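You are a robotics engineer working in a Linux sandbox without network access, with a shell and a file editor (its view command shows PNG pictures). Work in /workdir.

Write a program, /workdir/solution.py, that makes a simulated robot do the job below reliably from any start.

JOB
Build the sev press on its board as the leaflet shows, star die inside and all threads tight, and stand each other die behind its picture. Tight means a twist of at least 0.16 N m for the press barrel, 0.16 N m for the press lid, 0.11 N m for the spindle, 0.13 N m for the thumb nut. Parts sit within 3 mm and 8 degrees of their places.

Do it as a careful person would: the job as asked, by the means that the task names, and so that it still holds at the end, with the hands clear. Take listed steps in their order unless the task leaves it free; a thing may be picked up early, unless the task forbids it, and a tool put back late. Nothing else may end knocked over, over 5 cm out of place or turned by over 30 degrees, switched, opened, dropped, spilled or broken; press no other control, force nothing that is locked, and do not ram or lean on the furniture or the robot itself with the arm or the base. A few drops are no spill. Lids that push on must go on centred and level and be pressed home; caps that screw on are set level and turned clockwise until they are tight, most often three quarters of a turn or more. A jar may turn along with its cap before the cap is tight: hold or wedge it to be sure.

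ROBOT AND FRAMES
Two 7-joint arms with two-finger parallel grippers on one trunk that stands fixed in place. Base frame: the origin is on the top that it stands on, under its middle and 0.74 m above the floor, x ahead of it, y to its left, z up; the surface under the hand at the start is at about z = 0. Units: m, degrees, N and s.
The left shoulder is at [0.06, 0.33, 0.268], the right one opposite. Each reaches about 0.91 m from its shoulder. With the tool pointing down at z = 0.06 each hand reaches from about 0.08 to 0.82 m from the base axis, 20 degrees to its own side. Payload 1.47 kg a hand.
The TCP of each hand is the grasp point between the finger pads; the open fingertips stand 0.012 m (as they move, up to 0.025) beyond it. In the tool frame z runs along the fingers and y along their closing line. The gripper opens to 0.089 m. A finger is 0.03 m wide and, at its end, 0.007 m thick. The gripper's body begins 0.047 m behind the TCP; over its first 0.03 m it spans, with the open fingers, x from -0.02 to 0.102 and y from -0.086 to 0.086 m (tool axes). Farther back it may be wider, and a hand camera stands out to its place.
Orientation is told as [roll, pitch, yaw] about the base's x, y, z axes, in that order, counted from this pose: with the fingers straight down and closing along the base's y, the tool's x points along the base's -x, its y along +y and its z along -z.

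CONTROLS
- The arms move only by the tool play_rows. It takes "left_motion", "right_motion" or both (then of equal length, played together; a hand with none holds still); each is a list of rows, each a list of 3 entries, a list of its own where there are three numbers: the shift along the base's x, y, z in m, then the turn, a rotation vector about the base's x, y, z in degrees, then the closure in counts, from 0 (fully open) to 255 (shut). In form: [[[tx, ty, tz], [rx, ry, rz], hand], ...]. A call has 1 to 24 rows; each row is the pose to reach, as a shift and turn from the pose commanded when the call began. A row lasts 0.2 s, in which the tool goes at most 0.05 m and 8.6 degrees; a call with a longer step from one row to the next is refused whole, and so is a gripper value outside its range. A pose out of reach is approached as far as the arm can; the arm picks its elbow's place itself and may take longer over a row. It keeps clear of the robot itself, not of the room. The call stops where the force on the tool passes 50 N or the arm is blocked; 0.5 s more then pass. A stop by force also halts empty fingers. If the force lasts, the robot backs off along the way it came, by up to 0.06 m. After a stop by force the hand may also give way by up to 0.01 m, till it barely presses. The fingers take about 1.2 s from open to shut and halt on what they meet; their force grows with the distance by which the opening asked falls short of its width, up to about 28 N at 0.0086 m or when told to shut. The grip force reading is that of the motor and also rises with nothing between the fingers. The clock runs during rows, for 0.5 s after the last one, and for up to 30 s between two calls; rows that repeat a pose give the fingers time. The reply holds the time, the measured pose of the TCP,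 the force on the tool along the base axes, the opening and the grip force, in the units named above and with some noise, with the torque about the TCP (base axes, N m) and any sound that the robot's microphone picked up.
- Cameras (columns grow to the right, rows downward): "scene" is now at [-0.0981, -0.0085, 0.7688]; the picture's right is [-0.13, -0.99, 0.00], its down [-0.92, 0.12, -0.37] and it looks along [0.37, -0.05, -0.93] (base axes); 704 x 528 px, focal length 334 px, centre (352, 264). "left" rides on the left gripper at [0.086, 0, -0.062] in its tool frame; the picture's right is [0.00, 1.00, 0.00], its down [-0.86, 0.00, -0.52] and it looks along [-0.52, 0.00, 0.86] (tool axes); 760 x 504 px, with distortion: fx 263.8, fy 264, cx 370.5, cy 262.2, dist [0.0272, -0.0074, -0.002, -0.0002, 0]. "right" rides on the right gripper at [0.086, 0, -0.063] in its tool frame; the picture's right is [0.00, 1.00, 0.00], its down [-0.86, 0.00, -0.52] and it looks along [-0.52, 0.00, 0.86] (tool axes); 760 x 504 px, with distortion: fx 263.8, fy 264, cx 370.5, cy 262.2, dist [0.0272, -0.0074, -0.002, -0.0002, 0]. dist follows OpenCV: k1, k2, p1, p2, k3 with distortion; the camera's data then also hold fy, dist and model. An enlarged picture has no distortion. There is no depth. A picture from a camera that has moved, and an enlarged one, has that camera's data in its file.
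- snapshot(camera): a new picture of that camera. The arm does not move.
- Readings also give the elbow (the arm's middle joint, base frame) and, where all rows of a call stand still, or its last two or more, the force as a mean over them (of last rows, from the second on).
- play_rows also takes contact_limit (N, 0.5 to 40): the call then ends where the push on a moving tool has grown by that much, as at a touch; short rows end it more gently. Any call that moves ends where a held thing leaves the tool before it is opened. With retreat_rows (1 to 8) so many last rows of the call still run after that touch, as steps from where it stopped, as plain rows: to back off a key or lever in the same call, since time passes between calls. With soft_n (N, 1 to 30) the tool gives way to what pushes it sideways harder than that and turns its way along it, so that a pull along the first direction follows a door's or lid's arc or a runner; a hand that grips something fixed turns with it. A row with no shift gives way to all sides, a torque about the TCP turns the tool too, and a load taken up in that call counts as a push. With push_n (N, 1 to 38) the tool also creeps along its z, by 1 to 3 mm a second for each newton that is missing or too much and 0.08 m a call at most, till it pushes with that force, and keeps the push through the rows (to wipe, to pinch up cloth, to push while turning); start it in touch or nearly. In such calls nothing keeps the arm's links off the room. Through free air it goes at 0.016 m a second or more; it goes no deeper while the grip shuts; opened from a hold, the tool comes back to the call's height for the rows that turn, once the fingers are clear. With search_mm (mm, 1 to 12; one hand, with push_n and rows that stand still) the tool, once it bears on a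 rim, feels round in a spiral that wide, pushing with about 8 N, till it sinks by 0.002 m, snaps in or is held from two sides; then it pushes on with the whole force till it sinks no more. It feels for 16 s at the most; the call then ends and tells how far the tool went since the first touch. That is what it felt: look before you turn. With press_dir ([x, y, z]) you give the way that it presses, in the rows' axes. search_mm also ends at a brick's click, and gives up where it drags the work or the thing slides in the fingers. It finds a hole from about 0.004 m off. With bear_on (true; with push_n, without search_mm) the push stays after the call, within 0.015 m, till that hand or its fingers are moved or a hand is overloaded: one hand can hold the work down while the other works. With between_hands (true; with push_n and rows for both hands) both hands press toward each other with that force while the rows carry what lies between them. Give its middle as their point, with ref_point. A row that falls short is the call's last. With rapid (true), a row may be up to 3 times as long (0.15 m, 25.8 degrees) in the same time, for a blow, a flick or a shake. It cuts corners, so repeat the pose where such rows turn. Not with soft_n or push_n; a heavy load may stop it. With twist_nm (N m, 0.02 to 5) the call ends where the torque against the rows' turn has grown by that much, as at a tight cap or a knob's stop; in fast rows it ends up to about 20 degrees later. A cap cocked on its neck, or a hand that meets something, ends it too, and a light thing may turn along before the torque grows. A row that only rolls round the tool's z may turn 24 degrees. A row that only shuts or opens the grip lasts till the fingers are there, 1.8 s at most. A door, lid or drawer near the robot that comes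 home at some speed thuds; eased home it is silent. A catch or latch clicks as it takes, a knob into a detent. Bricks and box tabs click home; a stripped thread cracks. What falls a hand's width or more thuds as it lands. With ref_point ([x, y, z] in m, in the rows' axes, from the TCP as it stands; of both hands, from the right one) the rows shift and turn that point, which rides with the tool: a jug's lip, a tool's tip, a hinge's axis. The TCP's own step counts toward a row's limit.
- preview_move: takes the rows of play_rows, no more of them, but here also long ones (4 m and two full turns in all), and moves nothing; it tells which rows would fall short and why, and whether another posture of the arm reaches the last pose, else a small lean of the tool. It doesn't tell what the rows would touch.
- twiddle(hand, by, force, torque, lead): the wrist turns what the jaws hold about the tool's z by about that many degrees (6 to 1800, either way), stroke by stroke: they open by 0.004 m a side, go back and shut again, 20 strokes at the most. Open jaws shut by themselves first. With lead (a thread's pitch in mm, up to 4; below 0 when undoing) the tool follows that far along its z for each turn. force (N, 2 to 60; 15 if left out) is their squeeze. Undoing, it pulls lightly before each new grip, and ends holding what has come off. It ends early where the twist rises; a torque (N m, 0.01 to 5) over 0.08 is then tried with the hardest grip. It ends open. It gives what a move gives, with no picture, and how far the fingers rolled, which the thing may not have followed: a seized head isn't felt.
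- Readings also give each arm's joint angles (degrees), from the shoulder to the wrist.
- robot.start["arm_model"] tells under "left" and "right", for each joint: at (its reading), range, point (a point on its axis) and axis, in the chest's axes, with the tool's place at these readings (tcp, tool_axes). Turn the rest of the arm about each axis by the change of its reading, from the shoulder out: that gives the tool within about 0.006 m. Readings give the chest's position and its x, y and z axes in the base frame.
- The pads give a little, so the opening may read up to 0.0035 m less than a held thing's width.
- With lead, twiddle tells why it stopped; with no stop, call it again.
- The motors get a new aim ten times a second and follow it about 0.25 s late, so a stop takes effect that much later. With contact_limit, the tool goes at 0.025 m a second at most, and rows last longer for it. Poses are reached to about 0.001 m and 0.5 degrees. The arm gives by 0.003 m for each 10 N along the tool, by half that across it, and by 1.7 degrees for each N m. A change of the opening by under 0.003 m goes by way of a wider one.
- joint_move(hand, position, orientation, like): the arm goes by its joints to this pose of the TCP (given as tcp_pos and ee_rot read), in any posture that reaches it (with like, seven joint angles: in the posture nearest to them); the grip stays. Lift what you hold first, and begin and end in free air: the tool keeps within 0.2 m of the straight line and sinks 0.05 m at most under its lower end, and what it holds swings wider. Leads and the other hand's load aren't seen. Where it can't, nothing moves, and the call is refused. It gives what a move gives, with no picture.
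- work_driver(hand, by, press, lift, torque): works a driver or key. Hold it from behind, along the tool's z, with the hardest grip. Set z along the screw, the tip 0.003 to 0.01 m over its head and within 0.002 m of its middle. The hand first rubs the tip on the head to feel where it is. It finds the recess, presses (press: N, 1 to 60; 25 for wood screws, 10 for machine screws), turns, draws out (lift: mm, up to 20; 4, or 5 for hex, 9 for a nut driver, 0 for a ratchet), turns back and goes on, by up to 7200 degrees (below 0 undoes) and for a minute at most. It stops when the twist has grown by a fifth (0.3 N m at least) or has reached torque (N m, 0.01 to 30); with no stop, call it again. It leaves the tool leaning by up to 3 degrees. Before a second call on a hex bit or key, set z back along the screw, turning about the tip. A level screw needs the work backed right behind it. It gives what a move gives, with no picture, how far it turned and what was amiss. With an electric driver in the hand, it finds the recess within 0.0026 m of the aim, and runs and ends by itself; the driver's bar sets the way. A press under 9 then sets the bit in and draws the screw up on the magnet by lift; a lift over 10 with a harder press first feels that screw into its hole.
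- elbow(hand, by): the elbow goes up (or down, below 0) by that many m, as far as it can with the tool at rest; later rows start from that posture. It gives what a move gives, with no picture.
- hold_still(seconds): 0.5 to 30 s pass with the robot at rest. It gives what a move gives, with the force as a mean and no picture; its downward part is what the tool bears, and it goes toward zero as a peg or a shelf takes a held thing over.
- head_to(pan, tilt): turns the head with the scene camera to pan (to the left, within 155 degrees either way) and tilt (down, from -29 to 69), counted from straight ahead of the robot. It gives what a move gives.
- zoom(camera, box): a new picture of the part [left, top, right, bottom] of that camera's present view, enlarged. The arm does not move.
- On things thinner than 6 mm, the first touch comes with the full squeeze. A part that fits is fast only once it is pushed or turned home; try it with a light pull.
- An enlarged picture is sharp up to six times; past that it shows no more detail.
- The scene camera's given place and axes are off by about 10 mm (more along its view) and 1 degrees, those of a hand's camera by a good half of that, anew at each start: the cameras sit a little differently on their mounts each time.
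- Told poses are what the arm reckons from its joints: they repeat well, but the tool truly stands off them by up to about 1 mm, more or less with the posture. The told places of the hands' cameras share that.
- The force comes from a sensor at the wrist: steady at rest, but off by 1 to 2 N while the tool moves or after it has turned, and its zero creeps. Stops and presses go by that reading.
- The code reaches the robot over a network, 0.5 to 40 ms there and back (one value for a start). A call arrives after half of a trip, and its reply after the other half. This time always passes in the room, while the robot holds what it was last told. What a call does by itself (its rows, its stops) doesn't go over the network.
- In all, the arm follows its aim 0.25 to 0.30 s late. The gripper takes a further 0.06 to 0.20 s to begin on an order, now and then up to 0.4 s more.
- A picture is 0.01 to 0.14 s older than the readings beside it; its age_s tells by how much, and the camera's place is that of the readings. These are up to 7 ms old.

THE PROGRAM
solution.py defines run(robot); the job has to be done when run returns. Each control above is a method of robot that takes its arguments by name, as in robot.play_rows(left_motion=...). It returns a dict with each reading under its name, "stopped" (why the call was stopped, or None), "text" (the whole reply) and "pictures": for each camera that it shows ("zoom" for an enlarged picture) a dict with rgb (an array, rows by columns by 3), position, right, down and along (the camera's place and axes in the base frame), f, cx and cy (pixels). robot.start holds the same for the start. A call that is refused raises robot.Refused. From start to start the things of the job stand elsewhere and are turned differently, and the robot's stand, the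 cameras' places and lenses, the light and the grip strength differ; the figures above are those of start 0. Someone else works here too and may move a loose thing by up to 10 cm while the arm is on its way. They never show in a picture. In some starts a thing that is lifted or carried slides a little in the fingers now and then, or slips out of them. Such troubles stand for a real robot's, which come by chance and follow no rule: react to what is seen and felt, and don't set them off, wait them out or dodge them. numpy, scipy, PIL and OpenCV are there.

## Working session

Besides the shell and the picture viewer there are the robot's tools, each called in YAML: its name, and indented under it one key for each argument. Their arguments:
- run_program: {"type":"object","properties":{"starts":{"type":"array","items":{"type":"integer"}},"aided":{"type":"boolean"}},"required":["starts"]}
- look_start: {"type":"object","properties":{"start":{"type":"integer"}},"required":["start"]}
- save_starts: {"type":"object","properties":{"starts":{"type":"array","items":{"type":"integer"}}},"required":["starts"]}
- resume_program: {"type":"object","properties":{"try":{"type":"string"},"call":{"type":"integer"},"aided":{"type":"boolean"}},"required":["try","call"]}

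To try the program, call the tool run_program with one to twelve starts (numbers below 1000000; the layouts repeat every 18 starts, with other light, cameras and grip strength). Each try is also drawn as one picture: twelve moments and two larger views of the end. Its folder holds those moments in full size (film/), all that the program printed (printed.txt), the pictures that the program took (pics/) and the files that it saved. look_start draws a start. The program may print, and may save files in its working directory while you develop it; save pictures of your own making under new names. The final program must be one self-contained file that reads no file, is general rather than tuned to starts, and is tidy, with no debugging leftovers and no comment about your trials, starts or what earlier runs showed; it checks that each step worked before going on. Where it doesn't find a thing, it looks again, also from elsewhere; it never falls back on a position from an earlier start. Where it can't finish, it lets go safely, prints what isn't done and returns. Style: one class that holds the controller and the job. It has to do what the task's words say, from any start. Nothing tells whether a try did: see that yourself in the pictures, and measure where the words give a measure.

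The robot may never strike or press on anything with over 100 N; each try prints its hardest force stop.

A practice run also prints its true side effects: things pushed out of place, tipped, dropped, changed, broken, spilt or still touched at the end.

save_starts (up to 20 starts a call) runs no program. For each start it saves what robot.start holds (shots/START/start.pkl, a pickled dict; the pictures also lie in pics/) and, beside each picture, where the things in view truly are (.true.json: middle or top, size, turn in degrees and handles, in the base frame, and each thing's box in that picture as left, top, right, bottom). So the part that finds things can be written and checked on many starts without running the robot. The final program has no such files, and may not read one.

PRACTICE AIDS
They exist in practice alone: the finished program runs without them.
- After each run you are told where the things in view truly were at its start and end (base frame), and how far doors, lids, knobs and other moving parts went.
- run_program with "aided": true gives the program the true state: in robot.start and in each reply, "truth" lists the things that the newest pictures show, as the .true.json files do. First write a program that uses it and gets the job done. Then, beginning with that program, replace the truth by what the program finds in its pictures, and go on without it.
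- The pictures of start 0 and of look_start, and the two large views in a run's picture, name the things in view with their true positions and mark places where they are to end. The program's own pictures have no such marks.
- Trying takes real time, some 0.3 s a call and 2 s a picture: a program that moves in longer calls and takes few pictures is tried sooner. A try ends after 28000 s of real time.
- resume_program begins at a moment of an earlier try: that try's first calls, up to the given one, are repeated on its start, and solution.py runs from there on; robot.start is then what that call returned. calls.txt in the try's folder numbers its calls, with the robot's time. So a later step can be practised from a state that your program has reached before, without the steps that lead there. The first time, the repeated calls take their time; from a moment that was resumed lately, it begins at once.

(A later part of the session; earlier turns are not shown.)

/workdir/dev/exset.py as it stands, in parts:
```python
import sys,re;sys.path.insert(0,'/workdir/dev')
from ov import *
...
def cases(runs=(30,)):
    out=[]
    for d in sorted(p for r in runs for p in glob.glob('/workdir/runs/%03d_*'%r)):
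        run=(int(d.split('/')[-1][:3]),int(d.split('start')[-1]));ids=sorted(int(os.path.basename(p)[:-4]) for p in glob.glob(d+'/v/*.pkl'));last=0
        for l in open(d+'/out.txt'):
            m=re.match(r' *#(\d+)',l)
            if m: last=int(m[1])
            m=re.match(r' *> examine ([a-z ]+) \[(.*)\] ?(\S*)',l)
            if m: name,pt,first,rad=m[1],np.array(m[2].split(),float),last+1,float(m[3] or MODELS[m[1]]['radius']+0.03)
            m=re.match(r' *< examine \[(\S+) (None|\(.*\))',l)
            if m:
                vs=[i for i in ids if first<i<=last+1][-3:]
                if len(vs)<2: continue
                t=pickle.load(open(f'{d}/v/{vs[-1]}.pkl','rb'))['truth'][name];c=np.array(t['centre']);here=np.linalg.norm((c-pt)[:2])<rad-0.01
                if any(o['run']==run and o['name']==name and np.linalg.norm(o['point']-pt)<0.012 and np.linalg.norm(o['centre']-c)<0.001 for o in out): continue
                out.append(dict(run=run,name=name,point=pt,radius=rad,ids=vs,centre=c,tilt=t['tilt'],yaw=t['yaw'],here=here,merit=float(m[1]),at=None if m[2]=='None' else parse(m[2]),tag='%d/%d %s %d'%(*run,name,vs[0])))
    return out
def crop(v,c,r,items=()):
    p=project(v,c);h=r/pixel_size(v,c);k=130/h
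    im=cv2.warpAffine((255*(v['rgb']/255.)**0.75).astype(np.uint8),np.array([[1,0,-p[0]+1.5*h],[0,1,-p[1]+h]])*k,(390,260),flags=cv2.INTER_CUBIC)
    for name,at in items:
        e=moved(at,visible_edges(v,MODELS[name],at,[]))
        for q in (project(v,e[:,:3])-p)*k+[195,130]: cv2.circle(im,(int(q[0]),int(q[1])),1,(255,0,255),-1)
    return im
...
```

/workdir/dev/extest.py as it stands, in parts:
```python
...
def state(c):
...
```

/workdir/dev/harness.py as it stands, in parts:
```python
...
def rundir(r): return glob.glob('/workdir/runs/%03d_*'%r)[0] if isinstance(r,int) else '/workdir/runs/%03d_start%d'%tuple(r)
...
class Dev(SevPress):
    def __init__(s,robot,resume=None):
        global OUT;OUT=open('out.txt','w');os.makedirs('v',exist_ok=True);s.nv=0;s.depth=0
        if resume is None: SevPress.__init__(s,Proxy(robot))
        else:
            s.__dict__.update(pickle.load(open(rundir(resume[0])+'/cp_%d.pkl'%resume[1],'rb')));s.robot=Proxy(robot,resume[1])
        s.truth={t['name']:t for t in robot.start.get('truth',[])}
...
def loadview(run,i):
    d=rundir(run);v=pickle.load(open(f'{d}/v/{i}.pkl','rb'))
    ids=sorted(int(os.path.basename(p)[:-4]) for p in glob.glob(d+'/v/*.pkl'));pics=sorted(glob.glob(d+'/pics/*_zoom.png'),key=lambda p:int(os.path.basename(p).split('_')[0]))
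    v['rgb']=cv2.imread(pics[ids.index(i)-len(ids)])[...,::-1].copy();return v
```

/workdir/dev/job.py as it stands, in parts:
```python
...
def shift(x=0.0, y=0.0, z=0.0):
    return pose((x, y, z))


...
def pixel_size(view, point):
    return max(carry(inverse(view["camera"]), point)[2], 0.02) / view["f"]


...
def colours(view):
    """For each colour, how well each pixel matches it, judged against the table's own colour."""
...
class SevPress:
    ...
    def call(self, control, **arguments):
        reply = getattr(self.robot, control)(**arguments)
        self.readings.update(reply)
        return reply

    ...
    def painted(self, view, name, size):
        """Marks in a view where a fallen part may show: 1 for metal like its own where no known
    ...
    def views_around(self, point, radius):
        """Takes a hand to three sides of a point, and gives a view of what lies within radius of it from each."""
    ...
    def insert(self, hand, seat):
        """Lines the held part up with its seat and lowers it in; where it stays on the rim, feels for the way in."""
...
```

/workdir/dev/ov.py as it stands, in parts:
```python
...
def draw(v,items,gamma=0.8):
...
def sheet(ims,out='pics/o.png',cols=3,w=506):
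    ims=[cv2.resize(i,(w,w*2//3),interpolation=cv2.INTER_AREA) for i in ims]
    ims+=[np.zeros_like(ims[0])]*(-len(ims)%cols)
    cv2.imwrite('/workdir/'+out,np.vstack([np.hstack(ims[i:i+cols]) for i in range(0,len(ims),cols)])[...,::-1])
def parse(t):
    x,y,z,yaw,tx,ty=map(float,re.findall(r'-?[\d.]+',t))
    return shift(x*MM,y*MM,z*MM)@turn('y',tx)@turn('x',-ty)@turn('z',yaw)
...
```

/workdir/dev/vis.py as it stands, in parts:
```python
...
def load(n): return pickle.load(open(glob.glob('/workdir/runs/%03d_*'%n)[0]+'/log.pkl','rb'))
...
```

```bash
cd /workdir; cat > dev/fv.py <<'E'
"""fv.py RUN START name call [call..]: the three views before each checkpoint, with the found pose"""
import sys;sys.path.insert(0,'/workdir/dev')
from exset import *
run=(int(sys.argv[1]),int(sys.argv[2]));name=sys.argv[3];d=rundir(run);ims=[];r=MODELS[name]['radius']+0.012
for n in map(int,sys.argv[4:]):
    ids=[k for k in sorted(int(os.path.basename(p)[:-4]) for p in glob.glob(d+'/v/*.pkl')) if k<=n][-3:]
    at=pickle.load(open(d+'/cp_%d.pkl'%n,'rb'))['things'].get(name) if os.path.exists(d+'/cp_%d.pkl'%n) else None
    for k in ids:
        v=loadview(run,k);im=crop(v,np.array(v['truth'][name]['centre']),r,[(name,at)] if at is not None else []);cv2.putText(im,str(k),(3,15),0,0.5,(255,255,0),1);ims.append(im)
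sheet(ims,cols=3,w=450)
E
grep "CHECKPOINT.*found" runs/033_start54/out.txt | tr '\n' ' '; awk '/SLIP star/{f=1} f' runs/033_start54/out.txt | grep -A12 "> drag" | grep "#.*limit\|#.*push\|drag" | cut -c1-250 | sed 's/ q\[[^]]*\]//' | head -9
```

```text
CHECKPOINT 160 found real 413 CHECKPOINT 192 found real 471 CHECKPOINT 331 found real 659 CHECKPOINT 456 found real 810 CHECKPOINT 473 found real 846 CHECKPOINT 490 found real 883 CHECKPOINT 508 found real 923 CHECKPOINT 525 found real 960 CHECKPOINT 542 found real 998 CHECKPOINT 559 found real 1041   > drag star die
  #460 t668.2 play_ l15 {'contact_limit': 3} p[190.4, -33.3, 59.1] r[0.0, -0.1, 120.2] F[-0.2, 0.4, -0.1] Tz-0.01 w0.0/22.6 stopped in row 14 (left hand): the force on the tool changed by as much as was asked; the co
  #461 t670.1 play_ l7 {'push_n': 4, 'soft_n': 12, 'press_dir': [0, 0, -1]} p[192.3, -31.8, 55.0] r[0.0, 0.0, 120.3] F[-0.25, 1.35, 3.68] Tz0.0 w0.0/22.7
  > drag star die
  #477 t702.8 play_ l16 {'contact_limit': 3} p[188.5, -31.5, 57.5] r[0.1, -0.2, 120.0] F[0.5, 0.3, 0.3] Tz0.01 w0.0/22.9 stopped in row 14 (left hand): the force on the tool changed by as much as was asked; the comma
  #478 t704.7 play_ l7 {'push_n': 4, 'soft_n': 12, 'press_dir': [0, 0, -1]} p[191.5, -30.6, 55.2] r[0.1, -0.1, 119.9] F[-0.71, 0.26, 3.65] Tz-0.01 w0.0/22.6
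  > drag star die
  #494 t739.5 play_ l16 {'contact_limit': 3} p[188.5, -33.1, 57.6] r[0.0, 0.1, 120.2] F[1.2, 0.4, 1.1] Tz0.02 w0.0/18.2 stopped in row 14 (left hand): the force on the tool changed by as much as was asked; the comman
  #495 t741.5 play_ l7 {'push_n': 4, 'soft_n': 12, 'press_dir': [0, 0, -1]} p[190.9, -30.7, 55.5] r[0.0, 0.1, 120.1] F[-0.07, 0.2, 2.98] Tz0.01 w0.0/17.5
```

```bash
cd /workdir; python3 dev/fv.py 33 54 "star die" 456 508; cp pics/o.png /tmp/a.png; grep "CHECKPOINT.*found" runs/033_start60/out.txt | tail -7 | tr '\n' ' '; n=$(grep "CHECKPOINT.*found" runs/033_start60/out.txt | tail -5 | head -1 | cut -d' ' -f2); python3 dev/fv.py 33 60 "star die" $n; python3 -c "
import cv2,numpy as np
cv2.imwrite('pics/o.png',np.vstack([cv2.imread('/tmp/a.png'),cv2.imread('pics/o.png')]))"
```

```text
CHECKPOINT 1968 found real 4429 CHECKPOINT 1985 found real 4456 CHECKPOINT 2002 found real 4481 CHECKPOINT 2019 found real 4507 CHECKPOINT 2036 found real 4537 CHECKPOINT 2053 found real 4564 CHECKPOINT 2070 found real 4590 
```

View /workdir/pics/o.png

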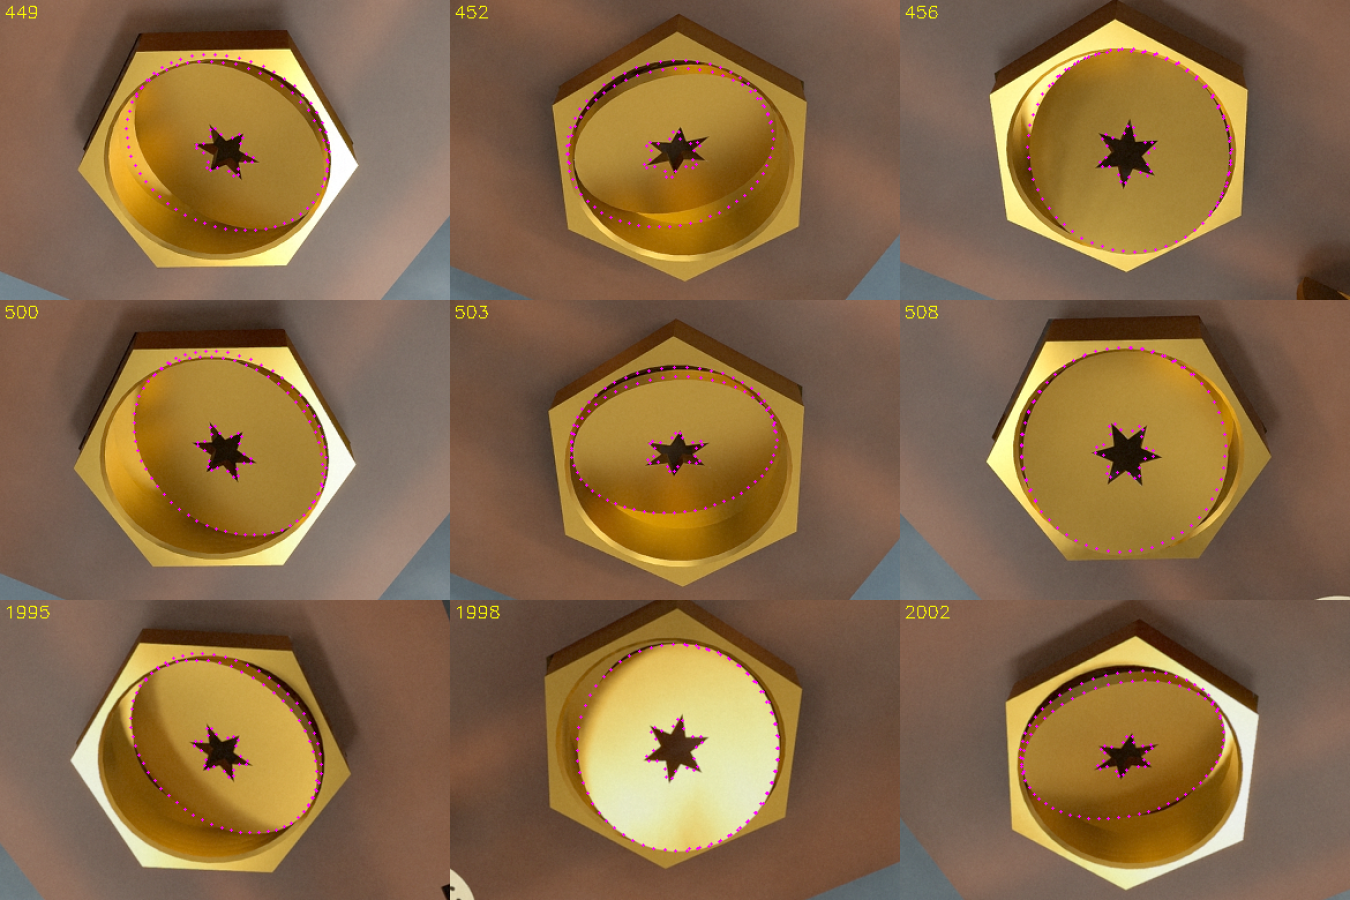

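```bash
cd /workdir; grep "examine" runs/033_start55/out.txt | tail -44 | head -16 | cut -c1-150; echo; sed -n '/TROUBLE fine die/,/FOUND/p' runs/033_start60/out.txt | grep "examine\|TRUTH" | head -18 | cut -c1-170; echo; sed -n '/FOUND press lid/,/TROUBLE/p' runs/033_start59/out.txt | grep -v "detect" | cut -c1-150 | grep "measure\|> \|TRUTH\|SLID" | head -32
```

```text
   > examine spindle [0.304  0.1254 0.085 ] 0.1367
   < examine [0.1985 (262.3 -33.7 23.0 y77.1 t5.4,37.5) [0.2885 0.0173 0.0401]]
   > examine spindle [0.2885 0.0173 0.0401] 0.07458
   < examine [0 None None]
   > examine spindle [0.1978 0.3481 0.015 ] 0.08458
   < examine [0 None None]
   > examine spindle [-0.0191  0.3234  0.015 ] 0.08458
   < examine [0 None None]
   > examine spindle [-0.01    0.3497  0.015 ] 0.08458
   < examine [0 None None]
   > examine spindle [-0.0642  0.453   0.015 ] 0.08458
   < examine [0.2258 (-132.9 431.6 117.0 y156.5 t49.4,-30.4) [-0.0719  0.4268  0.0815]]
   > examine spindle [-0.0719  0.4268  0.0815] 0.07458
   < examine [0.1034 (-178.0 414.8 74.0 y-137.6 t27.3,26.9) [-0.1365  0.4607  0.0253]]
   > examine spindle [-0.1365  0.4607  0.0253] 0.07458
   < examine [0.04455 (-188.1 460.8 3.3 y-151.6 t-27.8,-10.9) [-0.1985  0.4613  0.0248]]

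    TRUTH fine die (318.3 -218.0 59.6 y91.6 t88.4,1.6) {'centre': [0.317, -0.219, 0.029], 'yaw': -88.0, 'tilt': 24, 'foot_top_z': [-0.004, 0.063]}
   > examine fine die [ 0.3183 -0.2174  0.0298] 0.05044
   < examine [0.1083 (320.8 -218.4 40.7 y157.5 t-50.1,16.0) [ 0.3175 -0.2187  0.0334]]
   > examine fine die [ 0.193  -0.3576  0.015 ] 0.06044
   < examine [0 None None]
   > examine fine die [0.1395 0.3455 0.015 ] 0.06044
   < examine [0 None None]
   > examine fine die [ 0.2566 -0.0584  0.0353] 0.05044
   < examine [0 (256.6 -58.6 35.5 y-92.6 t-87.4,2.6) None]
   > examine fine die [-0.0327 -0.3438  0.015 ] 0.06044
   < examine [0 None None]
   > examine fine die [0.4105 0.3167 0.015 ] 0.06044
   < examine [0 None None]
   > examine fine die [0.1936 0.4438 0.015 ] 0.06044
   < examine [0.3131 (200.3 457.0 16.0 y29.9 t28.0,13.9) [0.1924 0.4532 0.0127]]
    TRUTH fine die None {'centre': [0.317, -0.219, 0.029], 'yaw': -88.0, 'tilt': 24, 'foot_top_z': [-0.004, 0.063]}
   > examine fine die [0.2003 0.457  0.015 ] 0.09
   < examine [0.3968 (187.4 445.8 9.8 y60.0 t5.6,11.3) [0.1898 0.4515 0.0127]]

  > take press lid
   > seize press lid
    > hover press lid
    = measure v430 press lid (371.8 -131.5 112.0 y-58.6 t0.0,0.0) -> [(371.6 -131.7 110.9 y-59.0 t-0.0,0.0) 0.9014]
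    = measure v432 press lid (371.6 -131.7 110.9 y-59.0 t-0.0,0.0) -> [(371.6 -132.0 111.0 y-58.9 t-0.0,0.0) 0.9424]
    > close_in right press lid (0.0 0.0 23.8 y90.0 t-0.0,0.0) 60
   = measure v436 press lid (371.6 -132.0 111.0 y-58.9 t-0.0,0.0) -> [(371.2 -131.9 111.1 y-58.9 t0.0,-0.1) 0.8686]
   > lift_off right press lid (0.1 0.4 23.9 y89.7 t-0.1,0.1)
    = measure v438 press lid (371.6 -132.0 140.9 y-58.9 t0.0,-0.1) -> [(371.7 -131.9 140.8 y-58.9 t-0.6,-0.4) 0.8872]
    TRUTH press lid (371.6 -131.8 141.0 y-58.9 t0.1,-0.1) {'centre': [0.372, -0.132, 0.155], 'yaw': 94.0, 'tilt': 1, 'foot_top_z': [0.141, 0.17]}
    TRUTH press lid (371.6 -131.8 141.0 y-58.9 t0.1,-0.1) {'centre': [0.372, -0.132, 0.155], 'yaw': 94.0, 'tilt': 1, 'foot_top_z': [0.141, 0.17]}
 > bring right
  = measure v441 board (364.9 -196.1 0.2 y-96.3 t-0.0,-0.1) -> [(364.6 -196.0 0.1 y-96.6 t-0.0,-0.1) 0.4651]
  > find_again right board
   = search [v442] [board] [[ 0.3649 -0.1961  0.0002] 0.13] -> None
   > survey [board]
    = search [v446 v447 v448 v449] [board] -> None
    = search [v446 v447 v448 v449] [] -> None
  = measure v453 board (364.9 -196.1 0.0 y-96.6 t-0.0,-0.1) -> [(364.6 -196.2 -0.0 y-96.6 t-0.0,-0.1) 0.4795]
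  > find_again right board
   = search [v454] [board] [[ 0.3649 -0.1961  0.    ] 0.13] -> None
   > survey [board]
    = search [v458 v459 v460 v461] [board] -> None
    = search [v458 v459 v460 v461] [] -> None
  = measure v465 board (364.8 -196.1 0.0 y-96.6 t-0.0,-0.1) -> [(364.7 -196.0 -0.1 y-96.6 t-0.0,-0.1) 0.4483]
  > find_again right board
   = search [v466] [board] [[ 0.3648 -0.1961  0.    ] 0.13] -> None
   > survey [board]
    = search [v470 v471 v472 v473] [board] -> None
    = search [v470 v471 v472 v473] [] -> None
TROUBLE press lid RuntimeError("can't measure the board")
```

```bash
cd /workdir; cat > /tmp/v1.py <<'E'
import sys;sys.path.insert(0,'/workdir/dev')
from exset import *
ims=[]
def first(run,pat,name,k=0):
    L=open(rundir(run)+'/out.txt').read().split('\n');i=[j for j,l in enumerate(L) if pat in l][k]
    last=max(int(m[1]) for l in L[:i] for m in [re.match(r' *#(\d+)',l)] if m)
    ids=[j for j in sorted(int(os.path.basename(p)[:-4]) for p in glob.glob(rundir(run)+'/v/*.pkl')) if j>last][:3]
    for j in ids:
        v=loadview(run,j);im=v['rgb'].copy();cv2.putText(im,str(j),(3,25),0,1,(255,255,0),2);ims.append(im)
    print(ids,v['truth'][name])
first((33,55),'> examine spindle','spindle')
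first((33,60),'> examine fine','fine die')
v=loadview((33,59),441);ims.append(draw(v,[('board',v['things']['board'])]));ims.append(loadview((33,55),984+1)['rgb'] if 0 else loadview((33,55),983)['rgb'])
ims.append(loadview((33,55),984)['rgb'])
sheet(ims,cols=3,w=500)
E
python3 /tmp/v1.py;  sed -n '/examine spindle \[0.2885/,/< examine/p' runs/033_start55/out.txt | cut -c1-200 | head
```

```text
[426, 429, 433] {'name': 'spindle', 'centre': [0.294, 0.047, 0.037], 'size': [0.022, 0.022, 0.1], 'yaw': 169.0, 'tilt': 94, 'foot_top_z': [0.018, 0.056]}
[71, 74, 79] {'name': 'fine die', 'centre': [0.317, -0.219, 0.029], 'size': [0.051, 0.003, 0.05], 'yaw': -88.0, 'tilt': 24, 'foot_top_z': [-0.004, 0.063]}
   > examine spindle [0.2885 0.0173 0.0401] 0.07458
  #435 t755.2 play_ l2  p[303.5, 125.5, 349.6] r[0.0, 0.0, -120.1] F[-0.3, -0.5, 0.7] Tz0.0 w79.2/0.0 q[-21, -46, 39, 124, 27, 94, 70]
  #436 t757.5 joint l  p[339.5, 460.3, 350.1] r[0.2, -0.1, -155.2] F[0.2, -0.5, 1.0] Tz0.01 w79.2/0.1 q[-24, -33, -1, 127, 0, 86, 0]
  #437 t760.2 play_ r2  p[340.4, -459.6, 349.4] r[-0.1, -0.1, 155.0] F[0.11, -0.13, -0.06] Tz-0.01 w79.2/0.1 q[-23, -33, -1, 127, 0, 86, 1]
  #439 t764.8 play_ r20  p[287.8, 17.6, 185.2] r[0.2, 0.1, -120.0] F[0.14, -0.13, -0.22] Tz0.01 w79.2/0.0 q[10, -11, 46, 132, 9, 55, -10]
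  #442 t768.4 play_ r15  p[287.9, 18.0, 185.6] r[0.1, 0.0, 150.2] F[0.12, -0.16, -0.17] Tz-0.01 w79.2/0.1 q[-4, -14, 58, 132, 14, 57, 75]
  #445 t773.9 play_ r24  p[288.0, 17.6, 184.8] r[0.3, 0.1, -29.8] F[0.3, -0.5, 0.0] Tz0.04 w79.2/0.1 q[21, -9, 35, 133, 7, 55, -99]
  #446 t775.0 play_ r3  p[287.8, 17.6, 184.7] r[0.3, 0.1, -29.9] F[-0.01, -0.24, -0.14] Tz0.04 w79.2/0.0 q[21, -9, 35, 133, 7, 55, -98]
   < examine [0 None None]
```

View /workdir/pics/o.png

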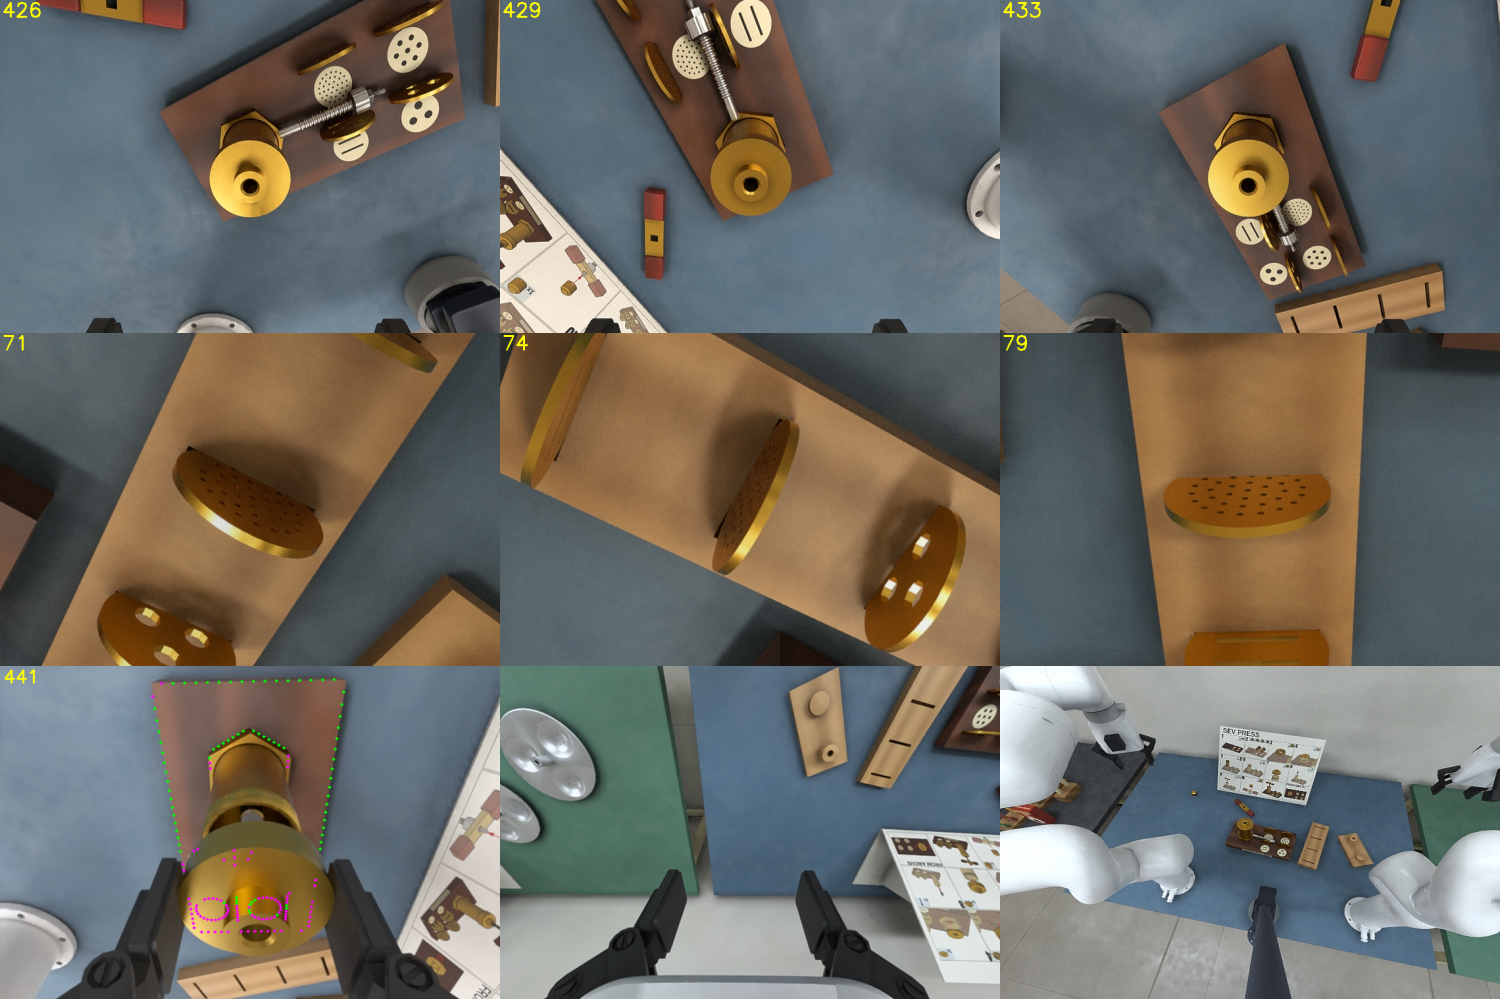

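```bash
cd /workdir; export OMP_NUM_THREADS=1 OPENBLAS_NUM_THREADS=1; grep "press lid" runs/033_start60/out.txt | head -4 | cut -c1-200; cat > /tmp/s1.py <<'E'
import sys;sys.path.insert(0,'/workdir/dev')
from extest import *
import exset
_g=glob.glob;exset.glob.glob=lambda p:[x for x in _g(p) if 'start55' in x or '/v/' in x or '/pics/' in x]
cs=[c for c in cases((33,)) if c['name']=='spindle' and c['here']]
ims=[]
for c in cs[:2]:
    s,vs=state(c);sh=MODELS['spindle'];print(c['tag'],c['point'],c['radius'])
    views=[s.painted(v,'spindle',pixel_size(v,c['point'])) for v in s.views_around()]
    ims+=[crop(v,c['centre'],0.05) for v in views]
    ims+=[crop(dict(v,rgb=np.dstack([v['paint']*255,colours(v)['grey']*255,colours(v)['white']*255]).astype(np.uint8)),c['centre'],0.05) for v in views]
sheet(ims,cols=3,w=450)
E
python3 /tmp/s1.py
```

```text
      detect v41 press lid [0.4988 (101.1 151.7 0.0 y0.0 t0.0,0.1)]
      detect v41 press lid [0.5716 (100.6 153.5 0.0 y11.7 t0.2,0.0)]
  = search [v39 v40 v41 v42] [press lid] -> None
    press lid (100.6 153.5 0.0 y11.7 t0.2,0.0) ([0.189, 0.448, 0.014], -103.0, 0, [0.0, 0.028])
33/55 spindle 426 [0.304  0.1254 0.085 ] 0.1367
33/55 spindle 440 [0.2885 0.0173 0.0401] 0.07458
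```

View /workdir/pics/o.png

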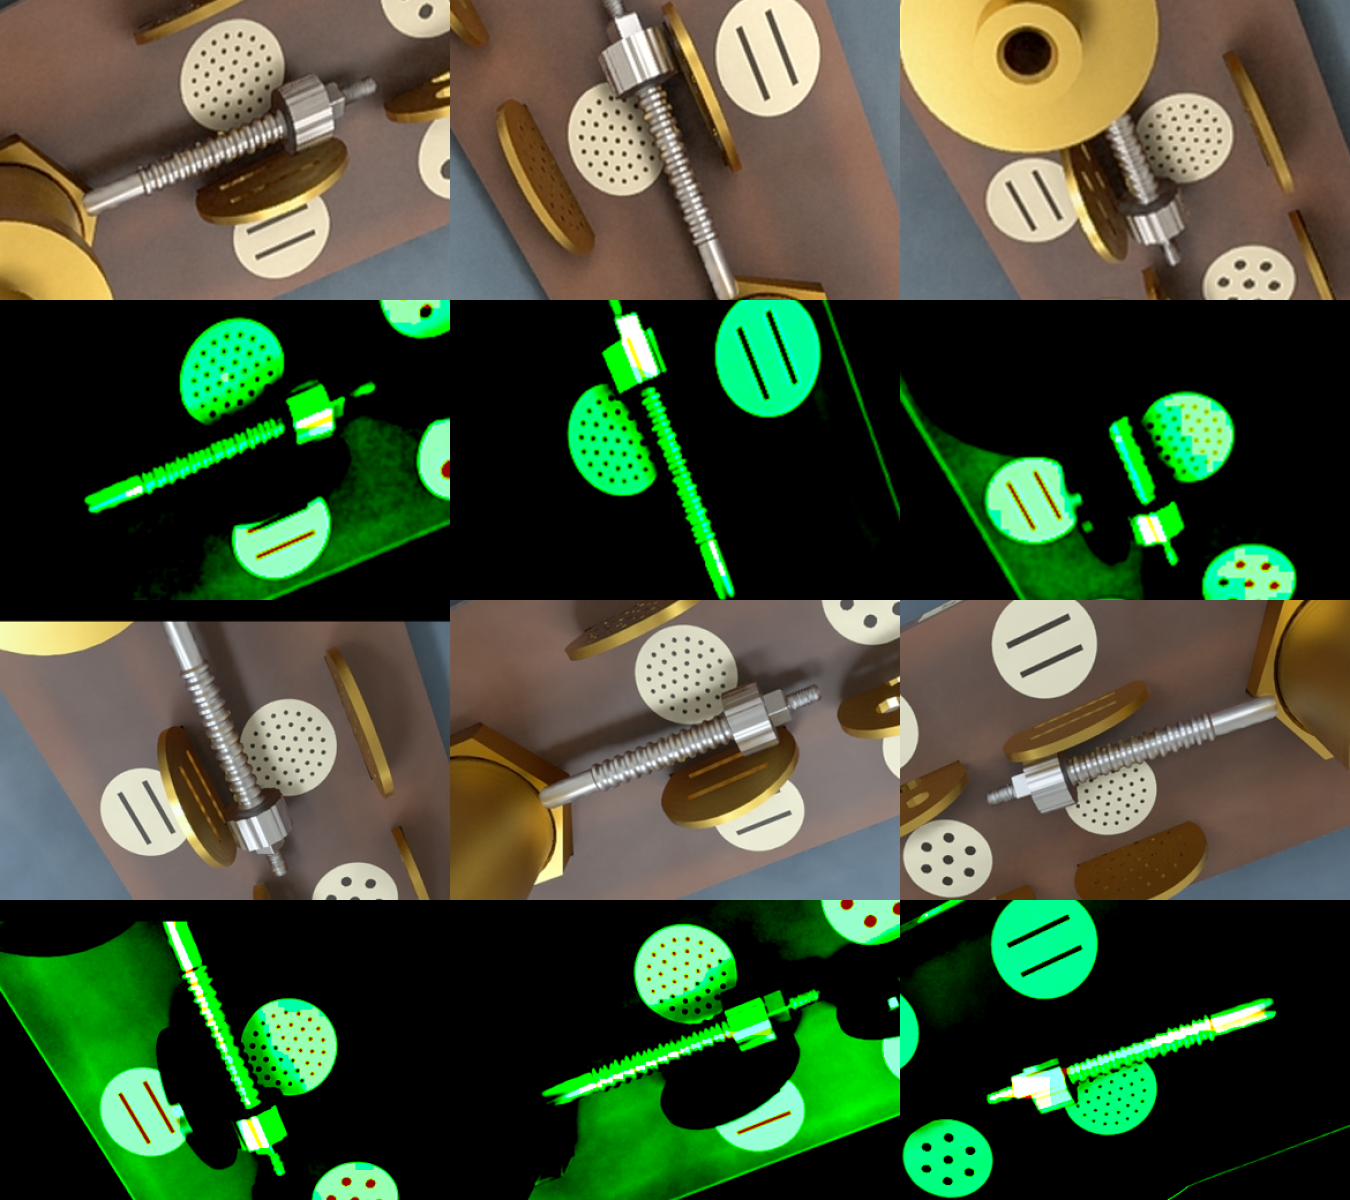

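```bash
cd /workdir; cat > dev/svy.py <<'E'
import sys,re;sys.path.insert(0,'/workdir/dev')
from ov import *
true=collections.defaultdict(list);false=[]
for d in sorted(p for r in eval(sys.argv[1]) for p in glob.glob('/workdir/runs/%03d_*'%r)):
    if not os.path.exists(d+'/out.txt'): continue
    t=open(d+'/out.txt').read().split('CHECKPOINT')[0];T={};best={}
    for m in re.finditer(r'^    ([a-z ]+) (\(.*?\)) \(\[(.*?)\]',t,re.M):
        T[m[1]]=np.array(eval(m[3]))[:2]
        e=np.linalg.norm(parse(m[2])[:2,3]-T[m[1]])
        if e>0.008 and m[1]!='leaflet': print(d[-11:],m[1],'off',round(e*1000))
    for m in re.finditer(r'detect (v\d+) ([a-z ]+) \[(\S+) (\(.*?\))',t):
        if m[2] in T and m[2] not in('leaflet',):
            if np.linalg.norm(parse(m[4])[:2,3]-T[m[2]])<0.03: best[m[2]]=max(best.get(m[2],0),float(m[3]))
            else: false.append((round(float(m[3]),2),m[2],d[-11:],m[1]))
    for k,v in best.items(): true[k].append(round(v,2))
for k,v in true.items(): print(k,len(v),sorted(v)[:8])
print(sorted(false)[::-1][:14])
E
python3 dev/svy.py "(27,28,30,32,33)"; python3 - <<'E'
import sys;sys.path.insert(0,'/workdir/dev')
from ov import *
v=loadview((33,60),41);sheet([draw(v,[('press lid',shift(.1006,.1535)),('press lid',shift(.189,.448))]),loadview((33,60),39)['rgb']],cols=2,w=700)
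E
```

```text
028_start24 press lid off 310
033_start60 press lid off 307
board 37 [0.68, 0.78, 0.78, 0.79, 0.8, 0.81, 0.81, 0.83]
die holder 37 [0.72, 0.79, 0.89, 0.9, 0.91, 0.91, 0.91, 0.91]
parts holder 37 [0.5, 0.52, 0.61, 0.65, 0.66, 0.69, 0.71, 0.76]
cross handle 37 [0.82, 0.92, 0.93, 0.93, 0.94, 0.95, 0.95, 0.97]
press barrel 37 [0.54, 0.54, 0.55, 0.55, 0.55, 0.56, 0.57, 0.59]
die ring 37 [0.61, 0.76, 0.79, 0.85, 0.85, 0.85, 0.86, 0.87]
press lid 35 [0.77, 0.9, 0.9, 0.9, 0.9, 0.91, 0.91, 0.91]
piston 37 [0.8, 0.82, 0.83, 0.84, 0.84, 0.85, 0.85, 0.85]
thumb nut 37 [0.71, 0.73, 0.75, 0.82, 0.89, 0.91, 0.91, 0.92]
[(0.58, 'thumb nut', '/027_start9', 'v42'), (0.57, 'press lid', '033_start60', 'v41'), (0.57, 'press lid', '033_start54', 'v48'), (0.55, 'press lid', '/027_start0', 'v44'), (0.54, 'parts holder', '028_start34', 'v40'), (0.53, 'thumb nut', '028_start31', 'v41'), (0.53, 'thumb nut', '028_start22', 'v38'), (0.53, 'press lid', '028_start24', 'v43'), (0.53, 'press lid', '028_start18', 'v45'), (0.52, 'parts holder', '027_start16', 'v38'), (0.51, 'parts holder', '028_start34', 'v40'), (0.5, 'press lid', '033_start60', 'v41'), (0.49, 'thumb nut', '/027_start4', 'v37'), (0.49, 'piston', '033_start58', 'v42')]
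```

View /workdir/pics/o.png

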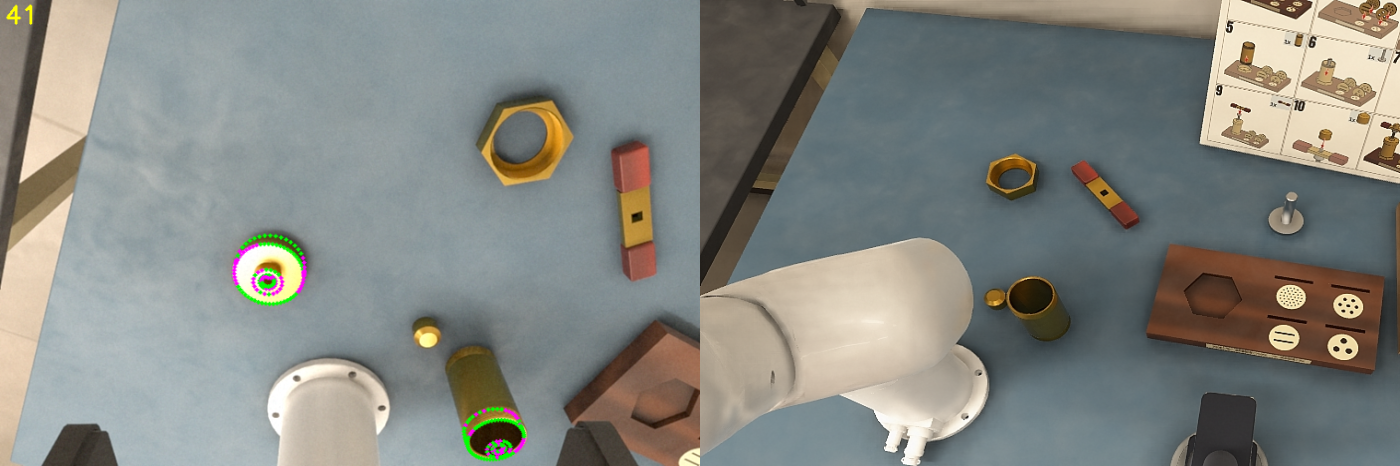

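```bash
cd /workdir; for r in 54 56; do grep -B9 -A12 "TROUBLE.*fell short" runs/033_start$r/out.txt | grep -v "^$" | cut -c1-330 | sed 's/ F\[.*\] Tz[-0-9.]* / /' | head -22; echo; done
```

```text
  #252 t397.7 play_ r8  p[308.4, -302.3, 349.8] r[-0.3, -0.1, 90.7] w3.2/24.7 q[-20, -47, 16, 133, 12, 92, 80]
  #253 t399.9 joint r  p[340.0, -460.0, 349.9] r[0.1, 0.2, 154.7] w3.2/24.6 q[-24, -33, 0, 127, 0, 86, 1]
  #255 t406.4 play_ r24  p[178.3, -187.7, 99.2] r[-0.2, -0.1, 91.7] w3.2/24.9 q[33, -61, 25, 180, 25, 61, 121]
  #256 t407.4 play_ r2  p[178.3, -187.5, 99.4] r[-0.2, -0.1, 91.7] w3.2/25.1 q[33, -61, 25, 180, 25, 61, 121]
  = measure v257 board (192.8 -96.7 0.2 y-88.5 t0.0,0.0) -> [(192.7 -96.0 -0.2 y-88.5 t0.0,0.0) 0.7679]
 < bring (92.0 -17.0 35.3 y-0.0 t0.0,-90.0)
    TRUTH three hole die (178.3 -189.1 75.1 y-88.3 t-88.3,-1.7) {'centre': [0.178, -0.188, 0.075], 'yaw': -88.0, 'tilt': 0, 'foot_top_z': [0.05, 0.101]}
 > insert right (92.0 -17.0 35.3 y-0.0 t0.0,-90.0)
  #258 t408.7 play_ r6 {'contact_limit': 5} p[178.0, -187.1, 93.4] r[-0.2, -0.1, 91.7] w3.2/25.1 q[35, -59, 24, 181, 24, 58, 123] right hand out of reach, approached as far as the arm can: row 3 (row 3: the arm would meet the robot's body; short by 0.007 m and 0.0 degrees)
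TROUBLE three hole die LookupError('the right arm fell short')
CHECKPOINT 258 trouble real 563
    TRUTH three hole die (177.9 -188.8 69.1 y-88.3 t-88.3,-1.7) {'centre': [0.178, -0.188, 0.069], 'yaw': -88.0, 'tilt': 0, 'foot_top_z': [0.044, 0.095]}
> let_go
  #261 t410.9 play_ r8 {'contact_limit': 6} p[178.2, -186.9, 123.0] r[-0.2, -0.1, 91.7] w3.2/25.6 q[33, -64, 22, 177, 22, 66, 122]
 > set_down right
  #263 t417.3 play_ r23  p[360.3, -159.2, 75.6] r[45.1, 4.8, -147.1] w0.0/22.9 q[25, 6, 28, 146, -56, 60, 65] heard: thud stopped in row 23 (right hand): the held thing left the tool; the commanded pose is now the measured one
> let_go
  #264 t418.7 play_ r2  p[360.3, -159.2, 75.5] r[45.1, 4.8, -147.1] w12.0/0.1 q[25, 6, 28, 146, -56, 60, 65]
  #265 t420.2 play_ r5  p[334.1, -125.2, 117.7] r[45.1, 4.9, -147.1] w12.0/0.2 q[28, 0, 32, 143, -45, 67, 60]
> fit three hole die
 > fetch three hole die

  #265 t411.4 play_ r24  p[259.5, -364.9, 139.5] r[0.0, 0.1, 26.1] w64.1/0.1 q[-48, -68, 40, 171, 38, 75, 112]
  #266 t412.4 play_ r2  p[259.6, -364.8, 139.7] r[0.0, 0.1, 26.1] w64.1/0.1 q[-48, -68, 40, 171, 38, 75, 112]
    < hover [right (0.0 0.0 19.7 y-60.0 t-0.1,0.0)]
    = measure v267 star die (260.4 -364.3 25.6 y-93.8 t0.1,0.1) -> [(259.9 -363.7 25.8 y-93.8 t0.1,0.1) 0.9722]
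  #268 t415.2 play_ r8  p[259.2, -364.3, 55.3] r[0.0, 0.1, 26.1] w64.1/0.0 q[-24, -40, 24, 181, 24, 39, 129]
    = measure v269 star die (259.9 -363.7 25.8 y-93.8 t0.1,0.1) -> [(259.6 -363.6 25.4 y-93.8 t0.1,0.1) 0.9906]
  #270 t416.8 play_ r5  p[260.5, -363.3, 49.8] r[0.0, 0.1, 26.1] w64.1/0.0 q[-24, -37, 24, 181, 25, 37, 130]
    > close_in right star die (0.0 0.0 19.7 y-60.0 t-0.1,0.0) 50.8
  #271 t417.6 play_ r4 {'contact_limit': 6} p[260.5, -363.3, 49.8] r[0.0, 0.1, 26.1] w64.1/0.0 q[-24, -37, 24, 181, 25, 37, 130] right hand out of reach, approached as far as the arm can: row 1 (row 1: the arm would meet the robot's body; short by 0.005 m and 0.0 degrees)
TROUBLE star die LookupError('the right arm fell short')
CHECKPOINT 271 trouble real 568
    TRUTH star die (259.6 -363.6 25.4 y-93.8 t0.1,0.1) {'centre': [0.26, -0.363, 0.026], 'yaw': -94.0, 'tilt': 0, 'foot_top_z': [0.024, 0.027]}
> let_go
  #274 t419.0 play_ r2  p[260.5, -363.3, 49.8] r[0.0, 0.1, 26.1] w76.0/0.1 q[-24, -37, 24, 181, 25, 37, 130]
  #275 t420.6 play_ r5  p[260.8, -363.0, 109.5] r[0.0, 0.1, 26.1] w76.0/0.0 q[-26, -54, 21, 176, 20, 57, 130]
> fit star die
 > fetch star die
  > take star die
   > seize star die
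    > hover star die
  #277 t426.4 play_ r9  p[307.5, -371.2, 350.6] r[-0.1, 0.0, 26.1] w76.0/0.1 q[-34, -46, 14, 133, 10, 92, 131]
```

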